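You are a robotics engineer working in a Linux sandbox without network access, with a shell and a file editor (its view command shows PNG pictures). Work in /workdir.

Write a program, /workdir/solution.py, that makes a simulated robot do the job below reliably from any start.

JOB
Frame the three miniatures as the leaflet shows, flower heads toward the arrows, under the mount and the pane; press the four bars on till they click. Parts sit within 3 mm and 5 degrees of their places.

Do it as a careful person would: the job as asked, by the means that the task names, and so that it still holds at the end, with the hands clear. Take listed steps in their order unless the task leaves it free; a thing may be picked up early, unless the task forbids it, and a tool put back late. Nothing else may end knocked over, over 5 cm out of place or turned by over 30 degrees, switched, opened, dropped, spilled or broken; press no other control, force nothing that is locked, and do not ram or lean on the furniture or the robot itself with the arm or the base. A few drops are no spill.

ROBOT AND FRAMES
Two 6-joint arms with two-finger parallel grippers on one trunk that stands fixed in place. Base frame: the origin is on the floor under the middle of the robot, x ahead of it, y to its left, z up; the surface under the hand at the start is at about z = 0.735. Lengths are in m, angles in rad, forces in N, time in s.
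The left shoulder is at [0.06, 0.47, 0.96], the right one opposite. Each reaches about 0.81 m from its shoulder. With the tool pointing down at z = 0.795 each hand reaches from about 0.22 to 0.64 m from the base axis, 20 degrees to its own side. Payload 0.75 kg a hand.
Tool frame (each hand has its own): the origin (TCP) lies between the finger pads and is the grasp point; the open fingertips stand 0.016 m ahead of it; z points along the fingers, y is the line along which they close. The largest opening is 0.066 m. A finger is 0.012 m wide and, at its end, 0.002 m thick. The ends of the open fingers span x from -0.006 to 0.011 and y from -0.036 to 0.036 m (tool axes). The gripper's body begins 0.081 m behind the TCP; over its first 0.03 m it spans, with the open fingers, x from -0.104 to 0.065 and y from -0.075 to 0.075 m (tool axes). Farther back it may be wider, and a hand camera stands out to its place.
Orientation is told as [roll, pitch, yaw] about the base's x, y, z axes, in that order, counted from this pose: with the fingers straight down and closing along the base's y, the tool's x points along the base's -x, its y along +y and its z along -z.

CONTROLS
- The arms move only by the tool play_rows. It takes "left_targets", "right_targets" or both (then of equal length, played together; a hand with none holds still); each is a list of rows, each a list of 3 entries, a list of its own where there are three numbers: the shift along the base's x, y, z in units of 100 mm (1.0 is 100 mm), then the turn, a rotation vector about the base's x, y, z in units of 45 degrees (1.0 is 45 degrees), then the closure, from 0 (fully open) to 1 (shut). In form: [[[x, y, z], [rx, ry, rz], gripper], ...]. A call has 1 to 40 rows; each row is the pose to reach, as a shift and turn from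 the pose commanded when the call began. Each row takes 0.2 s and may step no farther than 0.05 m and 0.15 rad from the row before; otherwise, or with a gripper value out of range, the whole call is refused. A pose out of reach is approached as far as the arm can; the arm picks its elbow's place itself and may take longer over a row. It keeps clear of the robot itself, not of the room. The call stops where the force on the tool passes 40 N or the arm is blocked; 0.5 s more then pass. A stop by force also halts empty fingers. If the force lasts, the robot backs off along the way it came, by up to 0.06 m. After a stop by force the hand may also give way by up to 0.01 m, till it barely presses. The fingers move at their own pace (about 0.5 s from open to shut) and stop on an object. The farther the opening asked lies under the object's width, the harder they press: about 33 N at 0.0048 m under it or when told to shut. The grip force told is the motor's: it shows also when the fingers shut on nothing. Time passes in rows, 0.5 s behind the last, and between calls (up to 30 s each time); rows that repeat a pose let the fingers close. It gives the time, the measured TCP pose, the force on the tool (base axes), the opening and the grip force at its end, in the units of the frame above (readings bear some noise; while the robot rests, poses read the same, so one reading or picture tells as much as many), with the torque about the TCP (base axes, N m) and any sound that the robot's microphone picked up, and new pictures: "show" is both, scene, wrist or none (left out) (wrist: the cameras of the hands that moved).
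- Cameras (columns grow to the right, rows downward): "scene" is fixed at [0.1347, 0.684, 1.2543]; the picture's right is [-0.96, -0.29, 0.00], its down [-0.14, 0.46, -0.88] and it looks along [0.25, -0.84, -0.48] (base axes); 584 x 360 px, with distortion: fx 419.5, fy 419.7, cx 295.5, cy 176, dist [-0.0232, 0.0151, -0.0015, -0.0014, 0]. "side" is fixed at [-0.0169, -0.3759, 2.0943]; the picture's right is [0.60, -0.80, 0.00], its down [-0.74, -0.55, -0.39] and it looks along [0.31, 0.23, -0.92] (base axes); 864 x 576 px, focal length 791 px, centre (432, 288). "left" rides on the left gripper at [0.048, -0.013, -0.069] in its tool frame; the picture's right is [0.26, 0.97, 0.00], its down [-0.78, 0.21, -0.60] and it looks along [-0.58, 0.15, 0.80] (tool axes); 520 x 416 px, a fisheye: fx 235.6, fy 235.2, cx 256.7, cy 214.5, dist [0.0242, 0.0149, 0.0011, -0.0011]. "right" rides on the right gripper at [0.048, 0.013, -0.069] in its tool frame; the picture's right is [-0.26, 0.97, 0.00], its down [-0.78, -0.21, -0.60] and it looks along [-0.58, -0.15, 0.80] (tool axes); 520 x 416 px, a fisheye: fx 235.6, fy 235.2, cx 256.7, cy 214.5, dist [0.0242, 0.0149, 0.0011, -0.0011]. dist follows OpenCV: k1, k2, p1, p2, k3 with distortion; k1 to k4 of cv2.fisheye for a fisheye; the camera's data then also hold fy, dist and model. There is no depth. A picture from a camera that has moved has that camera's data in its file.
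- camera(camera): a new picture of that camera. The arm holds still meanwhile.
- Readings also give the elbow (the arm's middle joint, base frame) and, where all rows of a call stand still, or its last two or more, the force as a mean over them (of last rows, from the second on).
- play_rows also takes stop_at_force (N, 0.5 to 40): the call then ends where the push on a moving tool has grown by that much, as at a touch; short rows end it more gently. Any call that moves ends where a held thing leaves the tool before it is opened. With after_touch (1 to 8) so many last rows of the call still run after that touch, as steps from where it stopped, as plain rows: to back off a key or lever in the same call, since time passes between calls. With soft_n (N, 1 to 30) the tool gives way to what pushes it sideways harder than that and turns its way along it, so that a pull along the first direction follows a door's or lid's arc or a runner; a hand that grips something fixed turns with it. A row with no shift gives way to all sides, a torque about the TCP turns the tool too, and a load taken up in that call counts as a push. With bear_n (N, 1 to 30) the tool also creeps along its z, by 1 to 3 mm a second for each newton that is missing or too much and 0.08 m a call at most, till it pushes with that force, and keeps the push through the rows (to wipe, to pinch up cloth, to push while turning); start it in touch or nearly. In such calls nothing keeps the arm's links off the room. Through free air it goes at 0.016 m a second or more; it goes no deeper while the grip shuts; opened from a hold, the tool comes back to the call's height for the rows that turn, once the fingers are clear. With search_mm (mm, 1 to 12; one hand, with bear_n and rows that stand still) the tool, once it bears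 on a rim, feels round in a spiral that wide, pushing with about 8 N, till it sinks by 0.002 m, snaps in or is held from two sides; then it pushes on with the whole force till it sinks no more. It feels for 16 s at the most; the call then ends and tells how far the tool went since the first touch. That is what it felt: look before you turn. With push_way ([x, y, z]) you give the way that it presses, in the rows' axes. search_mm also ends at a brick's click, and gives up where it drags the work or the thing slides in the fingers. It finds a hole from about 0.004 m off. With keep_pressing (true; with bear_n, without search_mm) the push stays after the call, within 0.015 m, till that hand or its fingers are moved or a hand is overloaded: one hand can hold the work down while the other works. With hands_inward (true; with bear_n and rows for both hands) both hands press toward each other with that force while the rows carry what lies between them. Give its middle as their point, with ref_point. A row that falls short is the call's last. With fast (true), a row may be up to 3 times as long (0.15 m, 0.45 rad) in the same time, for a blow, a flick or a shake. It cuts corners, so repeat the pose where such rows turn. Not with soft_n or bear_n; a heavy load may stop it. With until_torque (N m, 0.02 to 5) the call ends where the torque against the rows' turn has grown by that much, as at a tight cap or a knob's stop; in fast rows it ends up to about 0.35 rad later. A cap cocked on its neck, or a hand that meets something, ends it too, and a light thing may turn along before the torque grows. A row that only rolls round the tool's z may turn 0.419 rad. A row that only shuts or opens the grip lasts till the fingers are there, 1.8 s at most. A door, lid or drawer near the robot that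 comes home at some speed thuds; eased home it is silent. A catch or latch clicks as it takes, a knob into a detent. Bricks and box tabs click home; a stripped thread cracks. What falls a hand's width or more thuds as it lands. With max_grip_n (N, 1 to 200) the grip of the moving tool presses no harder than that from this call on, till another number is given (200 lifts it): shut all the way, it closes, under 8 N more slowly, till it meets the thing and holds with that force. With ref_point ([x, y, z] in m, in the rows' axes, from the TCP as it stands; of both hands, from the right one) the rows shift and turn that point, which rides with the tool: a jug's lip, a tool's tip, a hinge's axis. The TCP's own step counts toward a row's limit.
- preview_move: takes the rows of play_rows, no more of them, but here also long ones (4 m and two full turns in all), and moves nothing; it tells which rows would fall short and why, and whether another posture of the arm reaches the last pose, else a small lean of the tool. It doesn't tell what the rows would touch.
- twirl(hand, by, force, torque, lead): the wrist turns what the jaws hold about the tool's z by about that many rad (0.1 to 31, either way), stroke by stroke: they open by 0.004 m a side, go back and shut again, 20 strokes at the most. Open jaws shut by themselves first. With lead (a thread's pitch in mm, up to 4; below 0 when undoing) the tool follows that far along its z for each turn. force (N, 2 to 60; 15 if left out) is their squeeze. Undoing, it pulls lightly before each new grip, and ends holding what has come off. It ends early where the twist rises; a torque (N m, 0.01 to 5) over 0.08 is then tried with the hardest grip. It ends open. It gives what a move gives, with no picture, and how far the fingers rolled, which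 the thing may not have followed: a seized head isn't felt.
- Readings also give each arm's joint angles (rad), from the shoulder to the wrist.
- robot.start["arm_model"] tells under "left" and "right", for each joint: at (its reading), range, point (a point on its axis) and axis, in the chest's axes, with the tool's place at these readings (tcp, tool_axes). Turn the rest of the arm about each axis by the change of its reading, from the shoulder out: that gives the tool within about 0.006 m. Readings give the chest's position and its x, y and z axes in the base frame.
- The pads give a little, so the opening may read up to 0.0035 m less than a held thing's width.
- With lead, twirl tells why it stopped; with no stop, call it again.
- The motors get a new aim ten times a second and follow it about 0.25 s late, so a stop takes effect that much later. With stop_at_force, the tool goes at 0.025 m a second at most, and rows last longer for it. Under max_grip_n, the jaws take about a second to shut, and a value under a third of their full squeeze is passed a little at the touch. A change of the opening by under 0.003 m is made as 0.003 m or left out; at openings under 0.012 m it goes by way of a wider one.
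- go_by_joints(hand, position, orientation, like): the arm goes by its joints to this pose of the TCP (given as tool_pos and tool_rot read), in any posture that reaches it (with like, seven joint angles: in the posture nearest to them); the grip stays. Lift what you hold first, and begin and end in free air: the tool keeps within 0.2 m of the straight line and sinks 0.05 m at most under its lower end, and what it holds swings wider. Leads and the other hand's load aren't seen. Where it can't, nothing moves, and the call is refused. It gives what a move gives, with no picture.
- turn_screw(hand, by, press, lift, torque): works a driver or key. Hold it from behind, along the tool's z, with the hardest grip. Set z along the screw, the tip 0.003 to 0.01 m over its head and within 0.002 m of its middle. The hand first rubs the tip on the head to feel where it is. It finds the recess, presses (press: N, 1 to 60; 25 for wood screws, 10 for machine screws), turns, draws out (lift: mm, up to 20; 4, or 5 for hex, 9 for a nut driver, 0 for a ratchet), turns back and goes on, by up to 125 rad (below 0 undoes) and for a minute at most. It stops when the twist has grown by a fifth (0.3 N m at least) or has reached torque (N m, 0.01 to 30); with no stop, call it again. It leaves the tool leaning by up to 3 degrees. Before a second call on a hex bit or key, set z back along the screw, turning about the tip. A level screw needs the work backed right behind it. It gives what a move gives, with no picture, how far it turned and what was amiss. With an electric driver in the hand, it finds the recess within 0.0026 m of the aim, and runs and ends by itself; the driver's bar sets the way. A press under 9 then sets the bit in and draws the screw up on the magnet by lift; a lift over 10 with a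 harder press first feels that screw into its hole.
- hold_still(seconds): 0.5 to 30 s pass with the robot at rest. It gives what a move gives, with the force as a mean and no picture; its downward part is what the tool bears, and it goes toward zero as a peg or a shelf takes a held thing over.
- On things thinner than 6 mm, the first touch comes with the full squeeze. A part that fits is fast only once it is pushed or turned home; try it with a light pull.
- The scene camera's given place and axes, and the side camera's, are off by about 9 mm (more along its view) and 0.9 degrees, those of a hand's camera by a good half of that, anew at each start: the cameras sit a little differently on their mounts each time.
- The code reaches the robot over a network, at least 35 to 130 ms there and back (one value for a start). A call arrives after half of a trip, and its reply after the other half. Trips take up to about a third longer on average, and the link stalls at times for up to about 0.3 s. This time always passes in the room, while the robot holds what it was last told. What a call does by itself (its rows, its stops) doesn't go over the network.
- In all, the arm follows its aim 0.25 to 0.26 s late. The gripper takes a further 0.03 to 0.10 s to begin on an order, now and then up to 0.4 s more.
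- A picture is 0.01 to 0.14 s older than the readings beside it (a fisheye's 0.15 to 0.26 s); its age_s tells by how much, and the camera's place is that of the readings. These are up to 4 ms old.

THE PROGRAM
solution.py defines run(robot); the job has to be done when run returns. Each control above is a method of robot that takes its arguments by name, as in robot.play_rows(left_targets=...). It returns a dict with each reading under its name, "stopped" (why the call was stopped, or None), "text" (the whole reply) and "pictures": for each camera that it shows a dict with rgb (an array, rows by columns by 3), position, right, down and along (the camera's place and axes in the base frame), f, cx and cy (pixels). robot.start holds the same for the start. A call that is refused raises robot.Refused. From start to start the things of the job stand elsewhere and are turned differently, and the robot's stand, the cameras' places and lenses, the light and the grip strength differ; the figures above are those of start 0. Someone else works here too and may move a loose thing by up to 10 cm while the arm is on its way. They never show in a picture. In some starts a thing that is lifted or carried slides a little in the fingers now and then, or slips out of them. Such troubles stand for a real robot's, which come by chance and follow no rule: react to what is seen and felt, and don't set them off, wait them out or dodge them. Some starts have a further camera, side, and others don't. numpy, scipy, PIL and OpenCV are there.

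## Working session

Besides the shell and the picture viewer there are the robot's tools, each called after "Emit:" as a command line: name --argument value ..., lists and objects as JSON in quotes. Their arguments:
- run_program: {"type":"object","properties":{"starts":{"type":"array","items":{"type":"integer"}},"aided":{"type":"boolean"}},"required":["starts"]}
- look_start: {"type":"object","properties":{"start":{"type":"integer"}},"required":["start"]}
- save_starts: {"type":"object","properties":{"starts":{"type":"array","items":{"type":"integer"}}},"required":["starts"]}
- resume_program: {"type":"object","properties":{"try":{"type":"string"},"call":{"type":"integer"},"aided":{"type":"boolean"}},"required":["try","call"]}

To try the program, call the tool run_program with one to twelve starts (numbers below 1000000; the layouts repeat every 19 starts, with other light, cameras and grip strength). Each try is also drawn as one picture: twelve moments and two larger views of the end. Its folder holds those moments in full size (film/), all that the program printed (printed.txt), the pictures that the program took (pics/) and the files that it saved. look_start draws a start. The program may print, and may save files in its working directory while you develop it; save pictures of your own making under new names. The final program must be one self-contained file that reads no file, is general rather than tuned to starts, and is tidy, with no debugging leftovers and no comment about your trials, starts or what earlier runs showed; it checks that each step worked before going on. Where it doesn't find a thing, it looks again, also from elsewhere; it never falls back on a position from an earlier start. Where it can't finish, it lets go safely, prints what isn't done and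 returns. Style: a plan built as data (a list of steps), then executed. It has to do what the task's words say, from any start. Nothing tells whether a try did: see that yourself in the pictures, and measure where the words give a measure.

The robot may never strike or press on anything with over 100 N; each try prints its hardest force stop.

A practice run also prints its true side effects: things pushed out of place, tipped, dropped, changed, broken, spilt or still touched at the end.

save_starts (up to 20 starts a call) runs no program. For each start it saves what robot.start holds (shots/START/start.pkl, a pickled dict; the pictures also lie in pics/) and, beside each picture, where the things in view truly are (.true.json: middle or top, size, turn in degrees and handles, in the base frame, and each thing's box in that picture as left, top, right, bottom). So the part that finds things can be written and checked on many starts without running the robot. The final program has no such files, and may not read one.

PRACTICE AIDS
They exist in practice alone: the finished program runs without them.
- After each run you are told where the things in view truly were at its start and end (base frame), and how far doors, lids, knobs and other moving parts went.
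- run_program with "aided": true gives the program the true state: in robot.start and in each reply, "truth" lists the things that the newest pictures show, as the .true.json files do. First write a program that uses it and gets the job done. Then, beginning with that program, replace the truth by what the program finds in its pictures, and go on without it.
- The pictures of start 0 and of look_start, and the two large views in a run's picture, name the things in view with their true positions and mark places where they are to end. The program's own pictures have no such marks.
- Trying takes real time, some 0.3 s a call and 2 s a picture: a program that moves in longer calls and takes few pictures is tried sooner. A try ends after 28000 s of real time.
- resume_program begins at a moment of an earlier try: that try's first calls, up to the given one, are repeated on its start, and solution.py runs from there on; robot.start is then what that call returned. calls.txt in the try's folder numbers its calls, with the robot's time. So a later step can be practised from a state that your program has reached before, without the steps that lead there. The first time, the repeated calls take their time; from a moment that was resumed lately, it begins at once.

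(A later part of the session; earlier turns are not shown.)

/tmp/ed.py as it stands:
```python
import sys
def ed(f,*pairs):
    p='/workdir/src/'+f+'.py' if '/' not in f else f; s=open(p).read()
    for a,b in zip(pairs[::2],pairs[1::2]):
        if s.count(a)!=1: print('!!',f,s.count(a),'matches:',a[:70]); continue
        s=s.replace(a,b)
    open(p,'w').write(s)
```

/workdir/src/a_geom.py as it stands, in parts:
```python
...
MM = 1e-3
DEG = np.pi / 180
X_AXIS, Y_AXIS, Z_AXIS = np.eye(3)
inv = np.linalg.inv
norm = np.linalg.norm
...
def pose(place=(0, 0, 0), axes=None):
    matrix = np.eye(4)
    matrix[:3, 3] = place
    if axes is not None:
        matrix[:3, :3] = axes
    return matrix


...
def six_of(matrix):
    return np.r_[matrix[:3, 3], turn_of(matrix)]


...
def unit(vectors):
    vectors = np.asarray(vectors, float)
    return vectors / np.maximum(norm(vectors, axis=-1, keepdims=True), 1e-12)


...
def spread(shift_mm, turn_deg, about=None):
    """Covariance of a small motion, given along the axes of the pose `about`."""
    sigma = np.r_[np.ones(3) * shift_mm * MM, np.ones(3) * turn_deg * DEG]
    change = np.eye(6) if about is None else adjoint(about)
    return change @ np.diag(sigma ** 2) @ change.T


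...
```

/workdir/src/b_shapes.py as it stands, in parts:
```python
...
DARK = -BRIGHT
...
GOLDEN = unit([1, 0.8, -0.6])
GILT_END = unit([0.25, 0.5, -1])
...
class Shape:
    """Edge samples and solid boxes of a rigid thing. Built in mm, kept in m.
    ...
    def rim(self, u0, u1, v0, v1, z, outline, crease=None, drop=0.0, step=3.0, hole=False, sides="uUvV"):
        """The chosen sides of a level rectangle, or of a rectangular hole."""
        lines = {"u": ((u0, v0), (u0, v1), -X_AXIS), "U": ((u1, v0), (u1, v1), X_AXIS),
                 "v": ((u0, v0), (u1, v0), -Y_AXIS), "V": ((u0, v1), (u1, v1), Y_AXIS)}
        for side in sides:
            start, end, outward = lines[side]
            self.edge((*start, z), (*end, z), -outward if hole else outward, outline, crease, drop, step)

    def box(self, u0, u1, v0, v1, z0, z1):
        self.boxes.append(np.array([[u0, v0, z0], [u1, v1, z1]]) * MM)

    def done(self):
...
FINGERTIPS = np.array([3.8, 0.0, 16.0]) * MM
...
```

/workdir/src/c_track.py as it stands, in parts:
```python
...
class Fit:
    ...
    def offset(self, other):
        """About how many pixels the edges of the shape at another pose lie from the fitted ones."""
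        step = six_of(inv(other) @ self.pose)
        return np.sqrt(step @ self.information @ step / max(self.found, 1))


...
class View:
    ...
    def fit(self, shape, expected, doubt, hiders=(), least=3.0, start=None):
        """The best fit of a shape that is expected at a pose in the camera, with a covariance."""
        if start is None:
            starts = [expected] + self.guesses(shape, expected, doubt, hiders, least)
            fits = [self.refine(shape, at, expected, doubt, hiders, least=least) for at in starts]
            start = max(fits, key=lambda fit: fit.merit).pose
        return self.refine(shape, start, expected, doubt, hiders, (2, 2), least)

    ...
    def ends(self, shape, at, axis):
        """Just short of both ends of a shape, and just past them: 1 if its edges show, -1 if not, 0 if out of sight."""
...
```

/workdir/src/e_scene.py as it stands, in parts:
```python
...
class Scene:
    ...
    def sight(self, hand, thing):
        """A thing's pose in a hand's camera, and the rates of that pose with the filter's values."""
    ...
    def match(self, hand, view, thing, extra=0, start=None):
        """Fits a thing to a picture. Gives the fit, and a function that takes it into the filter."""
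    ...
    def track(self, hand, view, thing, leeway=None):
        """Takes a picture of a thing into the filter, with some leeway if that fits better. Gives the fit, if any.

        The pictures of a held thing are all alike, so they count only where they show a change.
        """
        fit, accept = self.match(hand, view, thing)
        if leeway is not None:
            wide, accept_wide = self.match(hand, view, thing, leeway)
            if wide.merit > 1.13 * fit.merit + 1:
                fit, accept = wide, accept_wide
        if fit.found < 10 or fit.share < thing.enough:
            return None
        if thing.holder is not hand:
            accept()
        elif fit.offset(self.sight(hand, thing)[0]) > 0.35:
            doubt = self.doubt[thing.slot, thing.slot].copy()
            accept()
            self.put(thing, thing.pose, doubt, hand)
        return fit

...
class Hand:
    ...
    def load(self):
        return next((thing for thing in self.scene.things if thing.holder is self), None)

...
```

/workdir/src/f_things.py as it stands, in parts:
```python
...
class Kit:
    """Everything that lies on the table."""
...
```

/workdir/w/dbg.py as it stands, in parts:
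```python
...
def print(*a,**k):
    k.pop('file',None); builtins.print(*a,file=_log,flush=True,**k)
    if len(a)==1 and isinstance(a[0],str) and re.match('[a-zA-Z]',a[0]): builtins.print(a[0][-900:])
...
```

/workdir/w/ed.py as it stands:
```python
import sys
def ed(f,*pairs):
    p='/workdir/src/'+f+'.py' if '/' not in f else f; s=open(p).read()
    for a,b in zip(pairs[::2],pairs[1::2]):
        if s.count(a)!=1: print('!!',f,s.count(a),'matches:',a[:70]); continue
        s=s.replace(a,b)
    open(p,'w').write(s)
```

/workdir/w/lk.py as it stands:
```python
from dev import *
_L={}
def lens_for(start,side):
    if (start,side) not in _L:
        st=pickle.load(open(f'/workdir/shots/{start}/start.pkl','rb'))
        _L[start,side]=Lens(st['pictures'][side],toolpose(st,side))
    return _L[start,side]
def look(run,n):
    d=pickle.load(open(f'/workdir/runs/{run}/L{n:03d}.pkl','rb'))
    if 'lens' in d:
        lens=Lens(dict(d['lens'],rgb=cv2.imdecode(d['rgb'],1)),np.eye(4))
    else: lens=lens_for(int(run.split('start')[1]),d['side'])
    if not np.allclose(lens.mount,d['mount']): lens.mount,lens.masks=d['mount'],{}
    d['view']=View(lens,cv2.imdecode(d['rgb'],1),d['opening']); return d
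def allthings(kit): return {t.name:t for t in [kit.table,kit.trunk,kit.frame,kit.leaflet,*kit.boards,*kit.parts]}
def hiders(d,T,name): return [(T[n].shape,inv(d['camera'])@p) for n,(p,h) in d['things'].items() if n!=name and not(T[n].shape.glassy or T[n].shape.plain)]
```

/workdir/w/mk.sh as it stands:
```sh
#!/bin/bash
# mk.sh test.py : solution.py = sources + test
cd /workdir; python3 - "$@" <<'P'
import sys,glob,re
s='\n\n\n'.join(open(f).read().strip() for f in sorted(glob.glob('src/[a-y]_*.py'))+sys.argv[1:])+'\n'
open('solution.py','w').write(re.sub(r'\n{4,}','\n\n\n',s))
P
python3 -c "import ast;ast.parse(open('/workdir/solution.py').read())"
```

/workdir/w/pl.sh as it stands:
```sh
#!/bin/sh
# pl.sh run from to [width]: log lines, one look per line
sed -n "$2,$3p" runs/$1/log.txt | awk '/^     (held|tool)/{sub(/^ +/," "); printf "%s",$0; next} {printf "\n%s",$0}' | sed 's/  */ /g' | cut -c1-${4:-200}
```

```bash
cd /workdir/w; export OMP_NUM_THREADS=1 OPENBLAS_NUM_THREADS=1; cat > hb0.py <<'E'
from lk import *
import re
S=[]
for f in sorted(glob.glob('/workdir/runs/01[5-9]_*/log.txt')):
    run=f.split('/')[-2]; ref=None
    for sec in re.split(r'\n(?=== )',open(f).read()):
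        m=re.match(r'== (pick|lay) (\w+ short bar)',sec)
        if not m: continue
        Ls=[int(x) for x in re.findall(r' L(\d+) t=.*\n\s+held',sec)]
        if m.group(1)=='pick':
            if not Ls: continue
            d=pickle.load(open(f'/workdir/runs/{run}/L{Ls[0]-1:03d}.pkl','rb')); d2=pickle.load(open(f'/workdir/runs/{run}/L{Ls[0]:03d}.pkl','rb'))
            ref=inv(d2['tool'])@d2['things'][m.group(2)][0]; cnt=0
        for n in Ls:
            cnt+=1
            if cnt<12: S.append((run,n,m.group(2),ref,m.group(1)))
pickle.dump(S,open('hb.pkl','wb')); print(len(S))
E
python3 hb0.py; cat > hb1.py <<'E'
from lk import *
S=pickle.load(open('hb.pkl','rb')); kit=Kit(); T=allthings(kit)
V=[]
for run,n,name,ref,ph in S:
    d=look(run,n); V.append((d['view'],inv(d['mount'])@ref,d['tool'],ref))
def shape_(kind,u=26,v=10.2,body=12.6,top=13.2,gold=6.4):
    s=Shape(firm=.55); s.box(-u,u,-v,v,0,body)
    s.rim(-u,u,-gold,gold,top,GOLDEN,sides='vV',step=2)
    if 'e' in kind: s.rim(-u,u,-gold,gold,top,GILT_END,sides='uU',step=1.5)
    if 'g' in kind: s.rim(-u,u,-gold,gold,top,GOLDEN,sides='uU',step=1.5)
    if 'm' in kind: s.rim(-u,u,-gold,gold,top,unit([.6,.65,-.9]),sides='uU',step=1.5)
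    if 's' in kind:
        for a,b in((gold,v),(-v,-gold)): s.rim(-u,u,a,b,body,DARK,sides='uU',step=1)
    return s.done()
def test(kind,along,need,slide=0):
    sh=shape_(kind); E=[];C=[]
    for (view,at,tool,ref),s in zip(V,S):
        true=at; at=at@pose(Z_AXIS*slide*MM)
        about=inv(ref)@pose(FINGERTIPS); D=spread([.8,.3,.8],[.8,1,1],about)+spread(.15,.1)
        L=spread([along,.2,4],[1,8,1],pose(about[:3,3]))
        f=view.fit(sh,at,D); w=view.fit(sh,at,D+L)
        if w.merit>1.13*f.merit+1: f=w
        ok=f.found>=10 and f.share>=.45 and f.offset(at)>.35 and f.crosswise>need
        e=six_of(inv(true)@(f.pose if ok else at)); E.append(np.r_[e[0]*1e3,e[2]*1e3,e[4]/DEG]); C.append(f.crosswise)
    E=np.abs(E); print(kind,along,need,'slide',slide,'along>0.6/1/2: %d %d %d'%tuple((E[:,0]>x).sum() for x in(.6,1,2)),'z>1/2: %d %d'%tuple((E[:,1]>x).sum() for x in(1,2)),'pitch>2: %d'%(E[:,2]>2).sum(),'of',len(E),'cross pct',np.percentile(C,[5,25,50,75]))
    return E,C
if __name__=='__main__':
  for kind,along,need in(('e',4,0),('e',4,.7),('e',1,0),('e',1,.7),('g',1,0),('g',1,.7),('m',1,.7),('gs',1,0),('gs',1,.6),('egs',1,0),('egs',1,.5)):
    test(kind,along,need); test(kind,along,need,3)
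E
time python3 hb1.py
```

```text
285
e 4 0 slide 0 along>0.6/1/2: 28 21 7 z>1/2: 14 8 pitch>2: 31 of 285 cross pct [0.59 0.59 1.   1.  ]
e 4 0 slide 3 along>0.6/1/2: 86 32 10 z>1/2: 88 11 pitch>2: 49 of 285 cross pct [0.59 0.59 1.   1.  ]
e 4 0.7 slide 0 along>0.6/1/2: 11 6 0 z>1/2: 8 6 pitch>2: 23 of 285 cross pct [0.59 0.59 1.   1.  ]
e 4 0.7 slide 3 along>0.6/1/2: 48 15 1 z>1/2: 149 108 pitch>2: 38 of 285 cross pct [0.59 0.59 1.   1.  ]
e 1 0 slide 0 along>0.6/1/2: 26 19 6 z>1/2: 14 8 pitch>2: 28 of 285 cross pct [0.59 0.59 1.   1.  ]
e 1 0 slide 3 along>0.6/1/2: 74 27 6 z>1/2: 83 11 pitch>2: 46 of 285 cross pct [0.59 0.59 1.   1.  ]
e 1 0.7 slide 0 along>0.6/1/2: 9 4 0 z>1/2: 8 6 pitch>2: 20 of 285 cross pct [0.59 0.59 1.   1.  ]
e 1 0.7 slide 3 along>0.6/1/2: 42 14 0 z>1/2: 148 110 pitch>2: 34 of 285 cross pct [0.59 0.59 1.   1.  ]
g 1 0 slide 0 along>0.6/1/2: 17 11 1 z>1/2: 16 8 pitch>2: 28 of 285 cross pct [0.59 0.59 0.88 1.  ]
g 1 0 slide 3 along>0.6/1/2: 38 16 2 z>1/2: 74 11 pitch>2: 55 of 285 cross pct [0.59 0.59 0.88 1.  ]
g 1 0.7 slide 0 along>0.6/1/2: 14 8 1 z>1/2: 14 8 pitch>2: 25 of 285 cross pct [0.59 0.59 0.88 1.  ]
g 1 0.7 slide 3 along>0.6/1/2: 32 12 2 z>1/2: 143 99 pitch>2: 52 of 285 cross pct [0.59 0.59 0.88 1.  ]
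m 1 0.7 slide 0 along>0.6/1/2: 11 8 0 z>1/2: 17 8 pitch>2: 27 of 285 cross pct [0.59 0.59 1.   1.  ]
m 1 0.7 slide 3 along>0.6/1/2: 28 11 0 z>1/2: 146 92 pitch>2: 43 of 285 cross pct [0.59 0.65 1.   1.  ]
gs 1 0 slide 0 along>0.6/1/2: 21 10 0 z>1/2: 22 9 pitch>2: 30 of 285 cross pct [0.48 0.6  0.68 0.76]
gs 1 0 slide 3 along>0.6/1/2: 60 13 0 z>1/2: 77 11 pitch>2: 74 of 285 cross pct [0.56 0.64 0.72 0.8 ]
gs 1 0.6 slide 0 along>0.6/1/2: 17 7 0 z>1/2: 21 9 pitch>2: 27 of 285 cross pct [0.48 0.6  0.68 0.76]
gs 1 0.6 slide 3 along>0.6/1/2: 48 10 0 z>1/2: 123 73 pitch>2: 61 of 285 cross pct [0.56 0.64 0.72 0.8 ]
egs 1 0 slide 0 along>0.6/1/2: 15 11 0 z>1/2: 18 9 pitch>2: 24 of 285 cross pct [0.46 0.59 0.69 0.77]
egs 1 0 slide 3 along>0.6/1/2: 55 17 0 z>1/2: 80 10 pitch>2: 48 of 285 cross pct [0.49 0.59 0.69 0.79]
egs 1 0.5 slide 0 along>0.6/1/2: 10 7 0 z>1/2: 15 9 pitch>2: 21 of 285 cross pct [0.46 0.59 0.69 0.77]
egs 1 0.5 slide 3 along>0.6/1/2: 49 14 0 z>1/2: 91 30 pitch>2: 43 of 285 cross pct [0.49 0.59 0.69 0.79]
real	6m36.767s
user	6m28.081s
sys	0m5.613s
```

```bash
cd /workdir/w; python3 - <<'E'
from ed import ed
ed('e_scene','''        The pictures of a held thing are all alike, so they count only where they show a change.
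''','''        The pictures of a held thing are all alike, so they count only where they show a change: for a short
        thing at both of its ends, since one of them alone is easily mistaken.
''','''        elif fit.offset(self.sight(hand, thing)[0]) > 0.35:''','''        elif fit.offset(self.sight(hand, thing)[0]) > 0.35 and (fit.crosswise > 0.7 or thing.shape.size[0] > 0.05):''')
E
cd ..
w/mk.sh w/dbg.py; w/pl.sh 017_start80 1 200 | tail -60
```

```text
 L59 t=406 c181 n0 frame:40/0.94
 L60 t=418 c186 n0 frame:86/0.94
 L61 t=421 c188 n0 frame:269/0.98
 L62 t=425 c190 n0 
 L63 t=428 c192 n0 
 L64 t=438 c195 n0 frame:159/0.98
 L65 t=442 c197 n0 frame:314/0.95
 L66 t=446 c199 n0 frame:71/0.92
 L67 t=450 c201 n0 
 L68 t=454 c203 n0 
 L69 t=459 c205 n0 frame:208/0.94(1.1mm,0.2d)
 L70 t=471 c210 n0 frame:164/0.98
 L71 t=475 c214 n0 frame:127/0.98
 L72 t=479 c216 n0 
 L73 t=482 c218 n0 
 L74 t=493 c223 n0 frame:111/0.96(1.0mm,0.2d)
 L75 t=498 c227 n0 frame:36/0.96(1.2mm,0.2d)
 L76 t=502 c229 n0 
 L77 t=505 c231 n0 
 L78 t=510 c233 n0 frame:155/0.95
 L79 t=522 c238 n0 frame:223/0.98
 L80 t=526 c240 n0 frame:20/0.94
 L81 t=530 c242 n0 
 L82 t=534 c244 n0 
find the parts: not found: pink miniature
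 L83 t=540 c248 n0 frame:333/0.99
 L84 t=552 c253 n0 frame:426/0.96
 L85 t=565 c258 n0 frame:261/0.98
 L86 t=578 c263 n0 frame:233/0.97
 L87 t=581 c265 n0 frame:364/0.99
 L88 t=586 c269 n0 frame:233/0.96
 L89 t=592 c273 n0 
 L90 t=597 c277 n0 
 L91 t=601 c279 n0 frame:42/0.94
 L92 t=613 c284 n0 frame:90/0.95
 L93 t=617 c288 n0 frame:269/0.98
 L94 t=621 c290 n0 
 L95 t=626 c294 n0 
 L96 t=637 c299 n0 frame:160/0.98
 L97 t=640 c301 n0 frame:311/0.96
 L98 t=644 c303 n0 frame:71/0.92
 L99 t=649 c305 n0 
 L100 t=653 c307 n0 
 L101 t=658 c311 n0 frame:210/0.94
 L102 t=671 c316 n0 frame:167/0.97
 L103 t=674 c318 n0 frame:125/0.97(1.0mm,0.1d)
 L104 t=678 c320 n0 
 L105 t=681 c322 n0 
 L106 t=692 c327 n0 frame:110/0.96
 L107 t=696 c329 n0 frame:30/0.95
 L108 t=701 c331 n0 
 L109 t=704 c333 n0 
 L110 t=708 c335 n0 frame:149/0.96(1.5mm,0.2d)
 L111 t=720 c340 n0 frame:218/0.97
 L112 t=726 c344 n0 frame:20/0.94
 L113 t=731 c348 n0 
 L114 t=736 c352 n0 
find the parts: not found: pink miniature
Not done: find the parts; lay the pink miniature in; lay the purple miniature in; lay the yellow miniature in; lay the mount in; lay the pane in; feel that the pane lies flat; lay the first long bar i
robot time 741 real 905 cpu 236 looks 114
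```

Emit:
run_program --starts '[87,94]' --aided true

```text
start 87: the program ran to its end; ended at 859 s after 793 calls; force stops 0; side effects: none; picture: runs/021_start87/film.png
truly, at the start (base frame, m): triple picture frame middle [0.491, -0.13, 0.751], turned -107.0 degrees; pink cosmos miniature middle [0.425, 0.075, 0.749], turned -89.0 degrees; purple agapanthus miniature middle [0.422, 0.235, 0.749], turned -89.0 degrees; yellow daisy miniature middle [0.424, 0.155, 0.749], turned -89.0 degrees; green window mount middle [0.509, 0.156, 0.75], turned -89.0 degrees; clear pane middle [0.599, 0.158, 0.75], turned -89.0 degrees; long frame bar middle [0.54, -0.487, 0.747], turned 90.0 degrees; long frame bar middle [0.503, -0.422, 0.747], turned -93.0 degrees; short frame bar middle [0.442, -0.491, 0.747], turned -137.0 degrees; short frame bar middle [0.36, -0.315, 0.747], turned -126.0 degrees; board for frame bars middle [0.478, -0.421, 0.738], turned -93.0 degrees; board for pictures middle [0.509, 0.156, 0.742], turned -89.0 degrees; leaflet middle [0.716, -0.11, 0.882], turned -90.0 degrees
truly, at the end (base frame, m): triple picture frame middle [0.494, -0.129, 0.751], turned -107.0 degrees; pink cosmos miniature middle [0.51, -0.072, 0.752], turned -107.0 degrees; purple agapanthus miniature middle [0.493, -0.129, 0.752], turned -107.0 degrees; yellow daisy miniature middle [0.477, -0.186, 0.752], turned -107.0 degrees; green window mount middle [0.493, -0.129, 0.756], turned -107.0 degrees; clear pane middle [0.492, -0.129, 0.758], turned -107.0 degrees; long frame bar middle [0.529, -0.14, 0.767], turned -107.0 degrees; long frame bar middle [0.458, -0.118, 0.767], turned -107.0 degrees; short frame bar middle [0.523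, -0.031, 0.767], turned 73.0 degrees; short frame bar middle [0.464, -0.226, 0.767], turned -107.0 degrees; board for frame bars middle [0.478, -0.421, 0.738], turned -93.0 degrees; board for pictures middle [0.509, 0.156, 0.742], turned -89.0 degrees
Done.
robot time 858 real 1186 cpu 153 looks 242

start 94: the program ran to its end; ended at 707 s after 609 calls; force stops 0; side effects: none; picture: runs/021_start94/film.png
truly, at the start (base frame, m): triple picture frame middle [0.484, 0.025, 0.751], turned -88.0 degrees; pink cosmos miniature middle [0.334, 0.225, 0.749], turned -91.0 degrees; purple agapanthus miniature middle [0.338, 0.385, 0.749], turned -91.0 degrees; yellow daisy miniature middle [0.336, 0.305, 0.749], turned -91.0 degrees; green window mount middle [0.421, 0.303, 0.75], turned -91.0 degrees; clear pane middle [0.511, 0.301, 0.75], turned -91.0 degrees; long frame bar middle [0.577, -0.309, 0.747], turned -53.0 degrees; long frame bar middle [0.462, -0.248, 0.747], turned -89.0 degrees; short frame bar middle [0.341, 0.051, 0.741], turned 168.0 degrees; short frame bar middle [0.397, -0.349, 0.747], turned 85.0 degrees; board for pictures middle [0.421, 0.303, 0.742], turned -91.0 degrees; board for frame bars middle [0.437, -0.249, 0.738], turned -89.0 degrees; leaflet middle [0.662, 0.019, 0.882], turned -91.0 degrees
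truly, at the end (base frame, m): triple picture frame middle [0.484, 0.024, 0.751], turned -89.0 degrees; pink cosmos miniature middle [0.484, 0.083, 0.752], turned -89.0 degrees; purple agapanthus miniature middle [0.485, 0.023, 0.752], turned -89.0 degrees; yellow daisy miniature middle [0.485, -0.037, 0.752], turned -89.0 degrees; green window mount middle [0.484, 0.024, 0.756], turned -89.0 degrees; clear pane middle [0.483, 0.024, 0.758], turned 91.0 degrees; long frame bar middle [0.521, 0.024, 0.767], turned 91.0 degrees; long frame bar middle [0.447, 0.023, 0.767], turned -89.0 degrees; short frame bar middle [0.482, 0.126, 0.767], turned 91.0 degrees; short frame bar middle [0.485, -0.078, 0.767], turned 91.0 degrees; board for pictures middle [0.421, 0.303, 0.742], turned -91.0 degrees; board for frame bars middle [0.437, -0.249, 0.738], turned -89.0 degrees
lay the second short bar in: the second short bar slid in the jaws
Done.
robot time 707 real 1100 cpu 156 looks 190
```

```bash
cd /workdir; cat > w/mv3.py <<'E'
import pickle,sys,glob,numpy as np
np.set_printoptions(suppress=True,precision=1,linewidth=220)
for f in sys.argv[1:]:
  M=pickle.load(open(f+'/moves.pkl','rb'))
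  for side in('left','right'):
    nd=[m for m in M if m['n']==1 and m['free'] and m['side']==side]
    if not nd: continue
    E=np.array([m['err'] for m in nd])*1e3
    st=[m for m in M if m['n']>1 and m['free'] and m['side']==side and m['ok']]; F=np.array([m['err'] for m in st])*1e3
    print(f,side,len(nd),'nudge mean',E.mean(0),'rms',np.sqrt((E**2).mean(0)),'max %.1f'%np.abs(E[:,:3]).max(),'| paths mean',F.mean(0)[:3],'rms',np.sqrt((F**2).mean(0))[:3],'| learnt',[m for m in M if m['side']==side][-1]['trail'][[0,1,2,3,4,5,12,13,14,15,16,17]]*1e3)
E
python3 w/mv3.py runs/019_start87 runs/021_start87 runs/021_start94; grep -o " n[0-9]* " runs/021_*/log.txt | sort | uniq -c | awk '{print $3":"$1}' | tr '\n' ' '; grep -c "lower False" runs/021_*/log.txt; grep -B8 -A3 "slid" runs/021_start94/log.txt | cut -c1-170
```

```text
runs/019_start87 left 18 nudge mean [-0.2  0.  -1.3  1.   1.9  1. ] rms [0.9 0.6 2.1 2.9 5.1 2.5] max 3.3 | paths mean [-0.3  0.5 -1.1] rms [2.9 2.1 6.8] | learnt [ -1.    1.5  11.2  20.9 -13.    0.9   2.   23.9   9.6   1.4   3.5   1.3]
runs/019_start87 right 74 nudge mean [0.  0.  0.1 0.2 0.1 0.1] rms [0.9 0.7 0.9 3.3 3.5 2.9] max 2.7 | paths mean [-0.4 -0.4 -1.3] rms [2.5 2.  5. ] | learnt [  0.4   0.8   8.1  -5.  -16.   -1.    2.5  18.1   2.7   5.5   2.2   4.8]
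runs/021_start87 left 23 nudge mean [ 0.3 -0.2  1.1 -1.3 -1.4  0.5] rms [0.9 0.8 1.9 3.5 3.5 2.1] max 5.0 | paths mean [0.1 0.2 0.4] rms [1.1 1.5 1.3] | learnt [-0.1 -0.4  0.4  0.1 -1.   0.1  0.1  1.   0.1 -0.2  0.6 -0.2]
runs/021_start87 right 87 nudge mean [-0.2 -0.2 -0.1 -0.2  0.1  0. ] rms [0.9 0.8 1.3 3.1 3.6 2.3] max 5.7 | paths mean [ 0.  -0.1  0.2] rms [1.2 1.2 1.5] | learnt [-0.2  0.1  0.3  0.1  2.4  0.7  0.5  0.7 -0.2  0.1  0.   0.1]
runs/021_start94 left 59 nudge mean [ 0.1 -0.1  0.2 -0.4 -0.8  0.8] rms [0.7 0.5 1.1 2.5 3.2 2.5] max 3.5 | paths mean [-0.2  0.1 -0. ] rms [1.1 1.  1.9] | learnt [ 0.   0.   0.   0.2  0.9 -0.9  0.  -0.5  0.5 -0.2  0.3 -0.2]
runs/021_start94 right 17 nudge mean [-0.2 -0.3 -0.1 -1.2  0.8 -1.4] rms [0.7 0.7 1.1 2.3 2.2 2.5] max 3.0 | paths mean [ 0.   0.1 -0. ] rms [1.  0.9 1.3] | learnt [-0.2  0.4  0.4  0.2 -0.5  1.5 -0.2 -0.4 -0.3  0.   0.1  0.2]
n0:134 n1:61 n2:15 n3:11 n4:9 n5:5 n7:1 n8:6 n0:104 n1:62 n2:5 n3:6 n4:5 n5:2 n6:2 n7:2 n8:2 runs/021_start87/log.txt:7
runs/021_start94/log.txt:6
     held [-0.7 -0.  -1.1] [ 0.2  0.3 -1. ]  part [-0.2  0.1 14.7] [ 0.2 -0.2 -0. ] F [-0.1 -0.4 -1.1] w 20.2
 L176 t=661 c564 n1 sshort=W:55/0.89x0.59(2.9mm,2.0d) frame:228/0.87x0.72
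     held [-0.7 -0.  -1.1] [ 0.2  0.3 -1. ]  part [ 0.7  1.5 13.2] [ 0.5 -0.4  0.2] F [-1.1 -0.1  2.7] w 20.2
 L177 t=663 c566 n1 sshort:59/0.95 frame:230/0.86x0.75
     held [-0.9  0.1 -2. ] [ 0.6  0.6 -1.1]  part [0.8 0.8 9. ] [-0.   0.2  0. ] F [-10.9 -11.8   1.8] w 20.2
 L178 t=664 c568 n1 sshortW:60/0.97(1.0mm,2.2d) frame:214/0.89x0.77
     held [-1.   0.2 -2.3] [ 0.8  2.7 -0.6]  part [-0.1 -0.4  4.5] [-0.7  2.5  0.4] F [-5.3 -7.1  3.7] w 20.2
   ->lower False
lay the second short bar in: the second short bar slid in the jaws
== lay second short bar right grip [-12.7  -0.1  21.5] lean 18 roll -0 on frame from [482.6 -73.8 765. ] to [482.7 -73.4 760.5]
 L179 t=667 c570 n0 sshort:62/1.00 frame:204/0.89x0.75(1.2mm,0.3d)
     held [ 0.2 -0.1 -0.6] [ 0.2  0.3 -0.2]  part [-0.1 -0.3 50.5] [-0.2  0.7 -0. ] F [13.2 14.1 -3.1] w 19.8
```

```bash
cd /workdir; cat > w/mv.py <<'E'
import pickle,sys,numpy as np
np.set_printoptions(suppress=True,precision=0,linewidth=220)
M=pickle.load(open(f'runs/{sys.argv[1]}/moves.pkl','rb'))
f=lambda a:' '.join('%4.0f'%x for x in a*1e3)
for m in M:
    if int(sys.argv[2])<=m['call']<=int(sys.argv[3]) and (len(sys.argv)<5 or m['n']==1 and m['free'] and np.abs(m['err'][:3]).max()>.0025):
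        print('c%d %s n%-2d %s r%.3f q2 %.2f q3 %.2f q5 %.2f'%(m['call'],m['side'][0],m['n'],'F' if m['free'] else ' ',m['reach'],*m['got'][[1,2,4]]),'| step',f(m['goal']-m['prev']),'| miss',f(m['got']-m['goal']),'| c-g-ld',f(m['cmd']-m['got']-m['lead']),'| %.1f %.1f %.1f'%tuple(m['err'][:3]*1e3))
E
python3 w/mv.py 021_start87 0 999 x; python3 w/mv.py 021_start94 0 999 x
```

```text
c45 r n1  F r0.576 q2 1.10 q3 0.83 q5 0.86 | step    0    0    5    6    0   -8 | miss   -0    3    5    1   -6   -2 | c-g-ld    0   -3    2    1    6   -1 | -0.4 -0.9 -3.2
c90 r n1  F r0.518 q2 0.85 q3 1.29 q5 0.65 | step    0   -8    0  -16   15   17 | miss   -0   -9    8    9   -2   -9 | c-g-ld    0  -15   -7  -10    5   11 | -0.6 0.4 3.5
c173 l n1  F r0.526 q2 0.87 q3 1.23 q5 0.79 | step    0   22    0    0  -30   -6 | miss    0  -10    6   -1   -8   -1 | c-g-ld   -0   29   -4    2    3   -1 | 1.1 -1.0 4.1
c174 l n1  F r0.526 q2 0.87 q3 1.23 q5 0.79 | step    0    7    0    0    0    0 | miss   -0   -6    0    1    1   -1 | c-g-ld    0   25    1   -1   -1    1 | 0.4 -0.8 3.2
c223 r n1  F r0.518 q2 0.82 q3 1.29 q5 0.91 | step    0    0  -15   -5   31    3 | miss   -0    1   12    1  -12   -1 | c-g-ld    0   -1  -17   -3   14    3 | -1.4 -1.0 -3.3
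c224 r n1  F r0.518 q2 0.82 q3 1.29 q5 0.91 | step    0    0  -12    0   13    0 | miss    0   -0   11   -1  -10    3 | c-g-ld   -0    0  -16    1   12   -3 | -1.2 -1.1 -2.6
c259 l n1  F r0.526 q2 0.87 q3 1.24 q5 0.78 | step    0   25    0    6  -30   -9 | miss    0   -8   -1    2   -2   -1 | c-g-ld   -0   29    1    0   -2   -2 | 0.8 -2.0 5.0
c260 l n1  F r0.526 q2 0.87 q3 1.23 q5 0.79 | step    0    9    0   -3    0    0 | miss   -1   -5   -1   -2    3    0 | c-g-ld    1   25    2   -0   -3    0 | 1.0 -0.3 2.8
c459 r n1  F r0.566 q2 1.05 q3 0.93 q5 0.88 | step    0    0   10    3  -10   -7 | miss    1   -2   22    3  -11    1 | c-g-ld   -1    1  -12    0    8   -2 | -2.8 -3.0 -5.7
c460 r n1  F r0.567 q2 1.05 q3 0.92 q5 0.89 | step    0    0  -19   -4    8    0 | miss    1    1    8   -8    1    9 | c-g-ld   -1   -1  -13    5    2   -8 | -1.5 -2.7 -3.6
c604 r n1  F r0.525 q2 0.81 q3 1.24 q5 0.98 | step    0   12  -20    0   22    0 | miss    0   -5   13    0   -3   -1 | c-g-ld   -0   26  -17   -0    6    1 | -2.6 -1.5 -1.0
c625 r n1  F r0.544 q2 0.86 q3 1.11 q5 1.03 | step    0   18    0    0  -15    0 | miss   -0   -5    1    1    5   -3 | c-g-ld    0   26   -1   -1   -8    3 | -0.4 -0.2 2.7
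c774 r n1  F r0.555 q2 0.93 q3 1.02 q5 0.78 | step    0   20    0   -4  -24    5 | miss    0   -8    7   -3  -10    4 | c-g-ld   -0   31   -7    1    6   -1 | 1.1 0.2 3.4
c389 l n1  F r0.565 q2 0.95 q3 0.94 q5 0.87 | step    0   20    0    5   -7   -2 | miss    0   -6    2   -0   -4   -1 | c-g-ld   -0   27   -2    2    1   -1 | 0.9 -0.9 3.5
c543 r n1  F r0.539 q2 0.84 q3 1.15 q5 0.99 | step    0    0   -7    4    5   -2 | miss   -0    2  -14   -1    9   -1 | c-g-ld    0   -1    4    3   -5   -2 | 1.9 1.2 3.0
```

```bash
cd /workdir; python3 w/mv.py 021_start87 168 182;echo; python3 w/mv.py 021_start87 217 230; echo; python3 w/mv.py 021_start87 452 468
```

```text
c171 l n2  F r0.527 q2 0.86 q3 1.23 q5 0.83 | step    1   28  -16    1  -15   -3 | miss    2   -3    6   -2    0    5 | c-g-ld    1   24  -12    4   -4   -6 | -1.8 0.8 -0.1
c173 l n1  F r0.526 q2 0.87 q3 1.23 q5 0.79 | step    0   22    0    0  -30   -6 | miss    0  -10    6   -1   -8   -1 | c-g-ld   -0   29   -4    2    3   -1 | 1.1 -1.0 4.1
c174 l n1  F r0.526 q2 0.87 q3 1.23 q5 0.79 | step    0    7    0    0    0    0 | miss   -0   -6    0    1    1   -1 | c-g-ld    0   25    1   -1   -1    1 | 0.4 -0.8 3.2
c175 l n1  F r0.526 q2 0.88 q3 1.24 q5 0.79 | step    0    5    0    0    0    0 | miss   -0   -5    2    1   -2   -1 | c-g-ld    0   25   -2   -1    2    1 | 0.5 -0.5 2.2
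c176 l n1  F r0.527 q2 0.88 q3 1.23 q5 0.80 | step    0   11  -16   -3   19    6 | miss    0   -3    9   -1   -5    1 | c-g-ld   -0   24  -13   -1    7    1 | -0.9 1.4 -1.0
c178 l n1    r0.528 q2 0.89 q3 1.22 q5 0.80 | step    0    8   -9    0    0    0 | miss    1   -1   -0   -3    1    3 | c-g-ld   -1   23   -6    3   -1   -3 | -0.0 0.0 0.5
c181 l n2  F r0.530 q2 0.83 q3 1.21 q5 0.88 | step    0  -32   -3   -5   34    8 | miss   -0    3   -8   -3    7   -1 | c-g-ld    0  -25    0    1   -3    3 | 0.8 -0.4 0.5

c217 r n1    r0.517 q2 0.82 q3 1.29 q5 0.89 | step    0    7    0    0    0    0 | miss   -1   -7    4    1   -6    1 | c-g-ld    1   28   -4   -1    6   -1 | 1.0 0.5 2.7
c219 r n1    r0.517 q2 0.82 q3 1.29 q5 0.89 | step    0    7    0    0    0   -3 | miss    0   -7    1   -0   -0    3 | c-g-ld   -0   28   -0   -0    0   -5 | 0.9 0.8 3.6
c221 r n1    r0.517 q2 0.82 q3 1.29 q5 0.89 | step    0    6    0    0    0   -3 | miss    0   -6    0    0    0    3 | c-g-ld    0   28    0   -0    0   -5 | 1.0 0.8 3.5
c223 r n1  F r0.518 q2 0.82 q3 1.29 q5 0.91 | step    0    0  -15   -5   31    3 | miss   -0    1   12    1  -12   -1 | c-g-ld    0   -1  -17   -3   14    3 | -1.4 -1.0 -3.3
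c224 r n1  F r0.518 q2 0.82 q3 1.29 q5 0.91 | step    0    0  -12    0   13    0 | miss    0   -0   11   -1  -10    3 | c-g-ld   -0    0  -16    1   12   -3 | -1.2 -1.1 -2.6
c225 r n1  F r0.518 q2 0.82 q3 1.29 q5 0.91 | step    0    0  -10    0   10    0 | miss    0   -0   10   -0   -9    0 | c-g-ld   -0    0  -15    0   11   -0 | -1.3 -0.9 -2.4
c226 r n1  F r0.520 q2 0.82 q3 1.27 q5 0.92 | step    0    0   -9    0    8    0 | miss    1    1   -4   -1   -0   -0 | c-g-ld   -1   -1   -4    1    3    0 | 0.9 0.9 0.6
c227 r n1  F r0.520 q2 0.82 q3 1.27 q5 0.93 | step    0    0    0   -3    6    0 | miss   -1   -1   -1    1    4    0 | c-g-ld    1    1    1   -3   -0   -0 | -0.1 -0.3 0.6
c229 r n1    r0.521 q2 0.83 q3 1.27 q5 0.92 | step    0    6    0    0   -5    0 | miss    1    3   -3   -3    3    2 | c-g-ld   -1   18    3    3   -6   -2 | 0.1 -0.1 -0.8

c452 r n3  F r0.569 q2 1.02 q3 0.89 q5 0.92 | step    2   30   -3    6  -25   -9 | miss   -0   -5   -1    0   -6   -7 | c-g-ld    4   28   -6    2    2    4 | 1.8 1.6 4.0
c458 r n2  F r0.569 q2 1.05 q3 0.89 q5 0.90 | step    0   14   -1    2   -8   -2 | miss   -1   -1   -0    4   -2   -1 | c-g-ld    3   24   -7   -1   -2   -1 | 0.4 0.5 0.8
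c459 r n1  F r0.566 q2 1.05 q3 0.93 q5 0.88 | step    0    0   10    3  -10   -7 | miss    1   -2   22    3  -11    1 | c-g-ld   -1    1  -12    0    8   -2 | -2.8 -3.0 -5.7
c460 r n1  F r0.567 q2 1.05 q3 0.92 q5 0.89 | step    0    0  -19   -4    8    0 | miss    1    1    8   -8    1    9 | c-g-ld   -1   -1  -13    5    2   -8 | -1.5 -2.7 -3.6
c461 r n1  F r0.568 q2 1.05 q3 0.91 q5 0.89 | step    0    0  -10    4    0   -5 | miss   -0   -1    3    1   -0    1 | c-g-ld    0    0   -9    1    0   -3 | -0.6 -0.4 -0.6
c463 r n1    r0.570 q2 1.07 q3 0.89 q5 0.89 | step    0   18  -14    0    0    0 | miss   -0    2   -9   -2    2    1 | c-g-ld    0   21    2    2   -2   -1 | 1.5 1.0 1.6
c464 r n1    r0.570 q2 1.07 q3 0.89 q5 0.89 | step    0    0    5    3    0   -3 | miss    0   -1   -3   -3   -2    3 | c-g-ld   -0    1    9    5    2   -5 | 1.2 0.7 1.3
c465 r n1    r0.570 q2 1.07 q3 0.89 q5 0.90 | step    0    0    0    0    7    0 | miss    0   -1    2   -1   -0    2 | c-g-ld   -0    1   -2    1    3   -2 | -0.3 -0.3 -0.2
```

```bash
cd /workdir/w; export OMP_NUM_THREADS=1 OPENBLAS_NUM_THREADS=1; cat > fr7.py <<'E'
import pickle,numpy as np
np.set_printoptions(precision=2,suppress=True,linewidth=200); inv=np.linalg.inv
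DATA=pickle.load(open('frS.pkl','rb'))
SAG=np.r_[0,-53,-19,-75,-20,0]*1e-3; B0=np.r_[2.8,8.8,6.7,2,3,2.3]*1e-3; B1=np.r_[0,23.3,0,0,0,0]*1e-3
R=[];
for st,side,o,S in DATA:
    for k,m in enumerate(S):
        if m['fly'] or S[k-1]['fly']: continue
        mid=m['cmd']+m['O']@o*.77-SAG*m['lev']; band=B0+B1*abs(m['lev']); pred=np.clip(m['before'],mid-band,mid+band)
        R.append((m['J']@(m['got']-pred),m['J']@(m['cmd']-S[k-1]['cmd']),m['got']-pred,m['cmd']-S[k-1]['cmd'],pred-m['before']))
X,C,Q,DC,DP=(np.array(a)*1e3 for a in zip(*R))
n=np.linalg.norm(X[:,:3],axis=1); print(np.histogram(n,np.r_[0:5:.25,9])[0]); print(np.histogram(np.linalg.norm(X[:,3:],axis=1),np.r_[0:12:.5,30])[0])
rev=np.abs(DC[:,1])>25; print('rev',rev.mean(),X[rev].std(0),X[~rev].std(0))
print(np.corrcoef(np.c_[X,C].T)[:6,6:])
for k in np.argsort(-n)[:14]: print('res',Q[k].round(),'dcmd',DC[k].round(),'pred move',DP[k].round(),'prev res',Q[k-1].round(),'next',Q[k+1].round())
E
python3 fr7.py
```

```text
[ 14  72 126 200 177 194 140 131  70  53  38  19   8   7   2   2   0   1   1   5]
[  3  13  31  60  76 106 110 128 131 126  99  95  79  59  46  27  23  20   6   7   7   2   2   4]
rev 0.24444444444444444 [0.94 0.93 1.08 2.52 2.85 2.66] [0.79 0.78 0.99 2.87 3.14 2.77]
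[[ 0.04  0.01  0.11 -0.01 -0.11  0.01]
 [ 0.05  0.05  0.03  0.07 -0.04  0.  ]
 [-0.    0.11  0.02  0.17 -0.02 -0.01]
 [ 0.08 -0.07  0.09 -0.08 -0.08  0.03]
 [ 0.06 -0.05  0.04 -0.11 -0.06 -0.  ]
 [ 0.01 -0.04 -0.   -0.01  0.01 -0.11]]
res [ -3.  -3. -15.   2.  15.  -1.] dcmd [ -6.  -4. -32. -13.  14.  12.] pred move [ -6.   0. -27.  -8.  15.   4.] prev res [ 1. -5.  8. -1. -7.  3.] next [-2.  3. -3.  3.  6. -3.]
res [  2.  -0.  20.  -6. -16.   4.] dcmd [-7. -2. -5.  7.  9.  3.] pred move [ -6.   0. -28.   7.  25.   5.] prev res [ -1.  -3.  23.  -0. -16.  -1.] next [  2. -13.  23.  -3. -15.   4.]
res [ -1.  -2.  22.   6. -10.  -1.] dcmd [ 10.  51.  33.  17. -16.   5.] pred move [  7.   5.  30.  11. -18.   2.] prev res [-2.  1. -4.  2.  2.  2.] next [ -2. -11.   6.   4.  -7.  -3.]
res [ -1.  -3.  23.  -0. -16.  -1.] dcmd [-7. -3. -3.  3.  4.  4.] pred move [ -7.   0. -25.   5.  16.   4.] prev res [ -0.  -9.  22.  -2. -12.   0.] next [  2.  -0.  20.  -6. -16.   4.]
res [  2. -11.  22.  -2.  -8.   2.] dcmd [ 11.  52.  33.  15.   3. -12.] pred move [ 9. 12. 18. 11.  7.  0.] prev res [-4.  1.  3. -0. -4. -8.] next [-0.  4. -6. -1.  3.  4.]
res [ -2. -11.   6.   4.  -7.  -3.] dcmd [ 4.  7.  7.  5. -9.  7.] pred move [ 6. 10. -1.  0.  0.  9.] prev res [ -1.  -2.  22.   6. -10.  -1.] next [ 0. -5.  7.  1. -5. -2.]
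res [ 2. -9.  4. -2. -3.  1.] dcmd [ 3. -7. -3. -8. -7. -7.] pred move [  0.  -1.  -6.  -9. -10.  -5.] prev res [ 2. -5.  2.  1.  5. -2.] next [ 0. -4. -3.  2.  0. -1.]
res [-2. -1. -8. -2.  2. -1.] dcmd [-3. -3. -5.  4. -6. -2.] pred move [-2. -0. -9.  1. -2.  0.] prev res [-2. -2.  3.  3. -4. -6.] next [-2. -2.  0.  3. -3. -2.]
res [ -3. -14.   3.  21.   9. -24.] dcmd [-16. -52. -31.  -3.  16.   3.] pred move [-11. -13. -18. -16.   9.  14.] prev res [ 1. -4. -1. 11.  1. -9.] next [  0.  -3.   5.  14.   2. -13.]
res [-2. -5. -1. -0. -4. -2.] dcmd [-6. -8. -3. -9. -7.  4.] pred move [ -5.  -9.  -0.  -2. -10.   6.] prev res [-0.  1. -4. -7.  3. -2.] next [-0. -5.  8. -4. -7.  0.]
res [ 0. -4. -3.  2.  0. -1.] dcmd [ 7. -9. -3. -4. -8. -7.] pred move [ 4.  0. -8. -2. -4. -8.] prev res [ 2. -9.  4. -2. -3.  1.] next [ 1. -3.  2.  3.  1.  2.]
res [  2.  -7.  19.  -2. -10.   6.] dcmd [-4. -6. -4.  4.  7. -9.] pred move [ -6.   0. -21.   5.  18. -12.] prev res [  2. -13.  17.  -0. -11.   3.] next [ 3. -0.  7. -4. -1.  8.]
res [ 2. -4. -1. -1. -5.  3.] dcmd [-8. -7. -5. -3. -7.  4.] pred move [-11.  -3.  -8.   0.  -6.   0.] prev res [ 3. -4.  2. -7. -1.  5.] next [ 3.  4.  0. -1. -4.  0.]
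res [-0.  1. -9.  4.  3. -3.] dcmd [ 5. -7. -6.  8. -5.  7.] pred move [  4.  -9.  -2.   9. -12.   6.] prev res [ 1.  3. -5. -1.  8.  1.] next [ 1.  1. -3. -0.  3.  2.]
```

```bash
cd /workdir; for f in $(grep -l "left the tool" runs/0*/log.txt); do echo "#### $f"; grep -B4 -A12 "left the tool" $f | grep -v "^ L.*frame\|^ L[0-9]* t=[0-9]* c[0-9]* n0 $" | cut -c1-190; done
```

```text
#### runs/013_start41/log.txt
     held [0.4 0.1 0.4] [0.4 0.1 0.2] w 41.1
     held [0.4 0.1 0.4] [0.4 0.1 0.2] w 41.1
== lay purple miniature right grip [ 6.7  0.1 16. ] lean 25 roll -0 on frame from [401.6  57.1 765.9] to [ 520.6 -133.5  749.3]
   >> c127 stopped in row 5 (right hand): the held thing left the tool; the commanded pose is now the measured one
lay the purple miniature in: the purple miniature slipped out of the right hand
   found purple miniature [405.8  55.1 744.6] -133 tilt 0
== pick purple miniature right grip [ 7.2  0.  16.2] lean 25 roll 0 on frame from [405.8  55.1 744.6] to [ 520.6 -133.7  749.3]
     tool [-2.1 -2.1 60.7] [-1.6 -0.   0.3] w 54.0
     tool [-0.6 -0.2 26.7] [-0.2  0.5 -0.4] w 54.0
     tool [-0.1  0.1  8.7] [-0.1  0.1  0.1] w 54.0
     tool [ 0.4  0.8 -0. ] [0.2 0.1 0.1] w 54.0
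--
 L183 t=708 c507 n0 paneW:61/0.69(4.4mm,1.6d)
 L184 t=712 c509 n0 pane:90/0.85
 L185 t=716 c511 n0 pane=:48/0.76
   >> c512 heard: thud
   >> c512 stopped in row 8 (right hand): the held thing left the tool; the commanded pose is now the measured one
find the frame: the pane slipped out of the right hand
   TRUTH clear pane [ 518. -278.  742.] 0.0 10
#### runs/017_start80/log.txt
     held [-1.  -0.   0.2] [ 0.  -0.2  0.1] w 40.9
 L18 t=144 c50 n0 pink=:70/0.96
     held [-1.  -0.   0.2] [ 0.  -0.2  0.1] w 40.9
== lay pink miniature left grip [-8.1  0.  15.6] lean 25 roll -0 on frame from [372.1 162.7 776. ] to [497.3  27.9 749. ]
   >> c51 stopped in row 8 (left hand): the held thing left the tool; the commanded pose is now the measured one
lay the pink miniature in: the pink miniature slipped out of the left hand
   TRUTH pink cosmos miniature [452. 119. 744.] 89.0 180
#### runs/017_start82/log.txt
     held [-0.1  0.1  0.7] [ 0.2 -0.1  0.1] w 58.8
 L112 t=478 c374 n0 mount=:160/0.94
     held [-0.1  0.1  0.7] [ 0.2 -0.1  0.1] w 58.8
== lay mount left grip [-66.   -0.1  10.2] lean 35 roll -0 on frame from [510.7 212.  772.2] to [499.2 -75.1 755.1]
   >> c375 stopped in row 6 (left hand): the held thing left the tool; the commanded pose is now the measured one
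lay the mount in: the mount slipped out of the left hand
   TRUTH green window mount [514. 215. 747.] -86.0 9
   found mount [516.3 212.6 747.5] -87 tilt 9
== pick mount left grip [-66.3   0.   10.8] lean 35 roll 0 on frame from [516.3 212.6 747.5] to [499.3 -75.1 755.1]
 L114 t=495 c384 n0 mount:209/0.84(1.2mm,0.3d)
     tool [ 0.2  0.1 71.7] [ 0.  -0.  -0.3] w 66.0
 L115 t=497 c386 n0 mount:184/0.83
     tool [ 0.9 -0.6 24.3] [-0.2 -0.5 -0.2] w 66.0
 L116 t=498 c388 n0 mount:188/0.84
     tool [-0.7 -0.3 10.1] [-0.  0. -0.] w 66.0
 L117 t=507 c399 n8 mount:177/0.87
#### runs/017_start84/log.txt
     held [-0.7  0.1 -0.4] [ 0.4  0.1 -0.1] w 58.8
     held [-0.7  0.1 -0.4] [ 0.4  0.1 -0.1] w 58.8
== lay pane left grip [ 4.5  0.1 14.4] lean 0 roll -0 on frame from [480.1 368.3 779.3] to [397.6  63.3 757.1]
   >> c267 stopped in row 29 (left hand): the held thing left the tool; the commanded pose is now the measured one
   TRUTH clear pane [395.  69. 761.] 92.0 0
== touch frame [ 30. -39.  25.] left lean 0
   tips [ 31.  -38.2  23.9] z 23.99 F [-3.6, 5.1, 8.9]
== touch frame [ 0.  0. 24.] left lean 0
   tips [ 1.1  0.7 24.2] z 24.20 F [-4.0, 4.3, 9.5]
   RUB   [ 2.1 -1.5 -0. ] 10N   [ 2.6 -1.6 -0.1] 15N   [ 3.2 -1.1  0.3] -2N   [ 1.4 -2.   0.2] -3N   [-3.7 -1.6 -1.6] -2N   [-4.6 -0.4 -1.5] -4N   [-1.1 -2.5 -1.6] 7N   [ 1.7 -0.5 -1.4] -3N 
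#### runs/017_start94/log.txt
     held [-0.1 -0.1 -0.8] [-0.3 -0.6 -0.2] w 40.8
 L19 t=163 c60 n0 pink=:73/0.95
     held [-0.1 -0.1 -0.8] [-0.3 -0.6 -0.2] w 40.8
== lay pink miniature left grip [-6.7  0.1 18. ] lean 9 roll 0 on frame from [328.7 226.1 777.7] to [477.2  88.8 749. ]
   >> c61 stopped in row 6 (left hand): the held thing left the tool; the commanded pose is now the measured one
lay the pink miniature in: the pink miniature slipped out of the left hand
   TRUTH pink cosmos miniature [366. 195. 747.] -90.0 7
   found pink miniature [361.  198.2 740. ] -90 tilt 3
== pick pink miniature left grip [-6.5  0.  17.2] lean 10 roll 0 on frame from [361.  198.2 740. ] to [477.2  88.9 749. ]
     tool [ 2.2  0.1 74.7] [ 1.1 -2.4  0.1] w 54.0
 L22 t=182 c74 n0 pink:83/1.00(0.4mm,1.3d)
     tool [-0.8  2.  25. ] [ 0.5 -1.5  0.1] w 54.0
 L23 t=186 c78 n2 pink:94/1.00
     tool [-0.2 -0.2  9.1] [-0.1 -0.6 -0.1] w 54.0
 L24 t=192 c85 n6 pink:99/1.00
```

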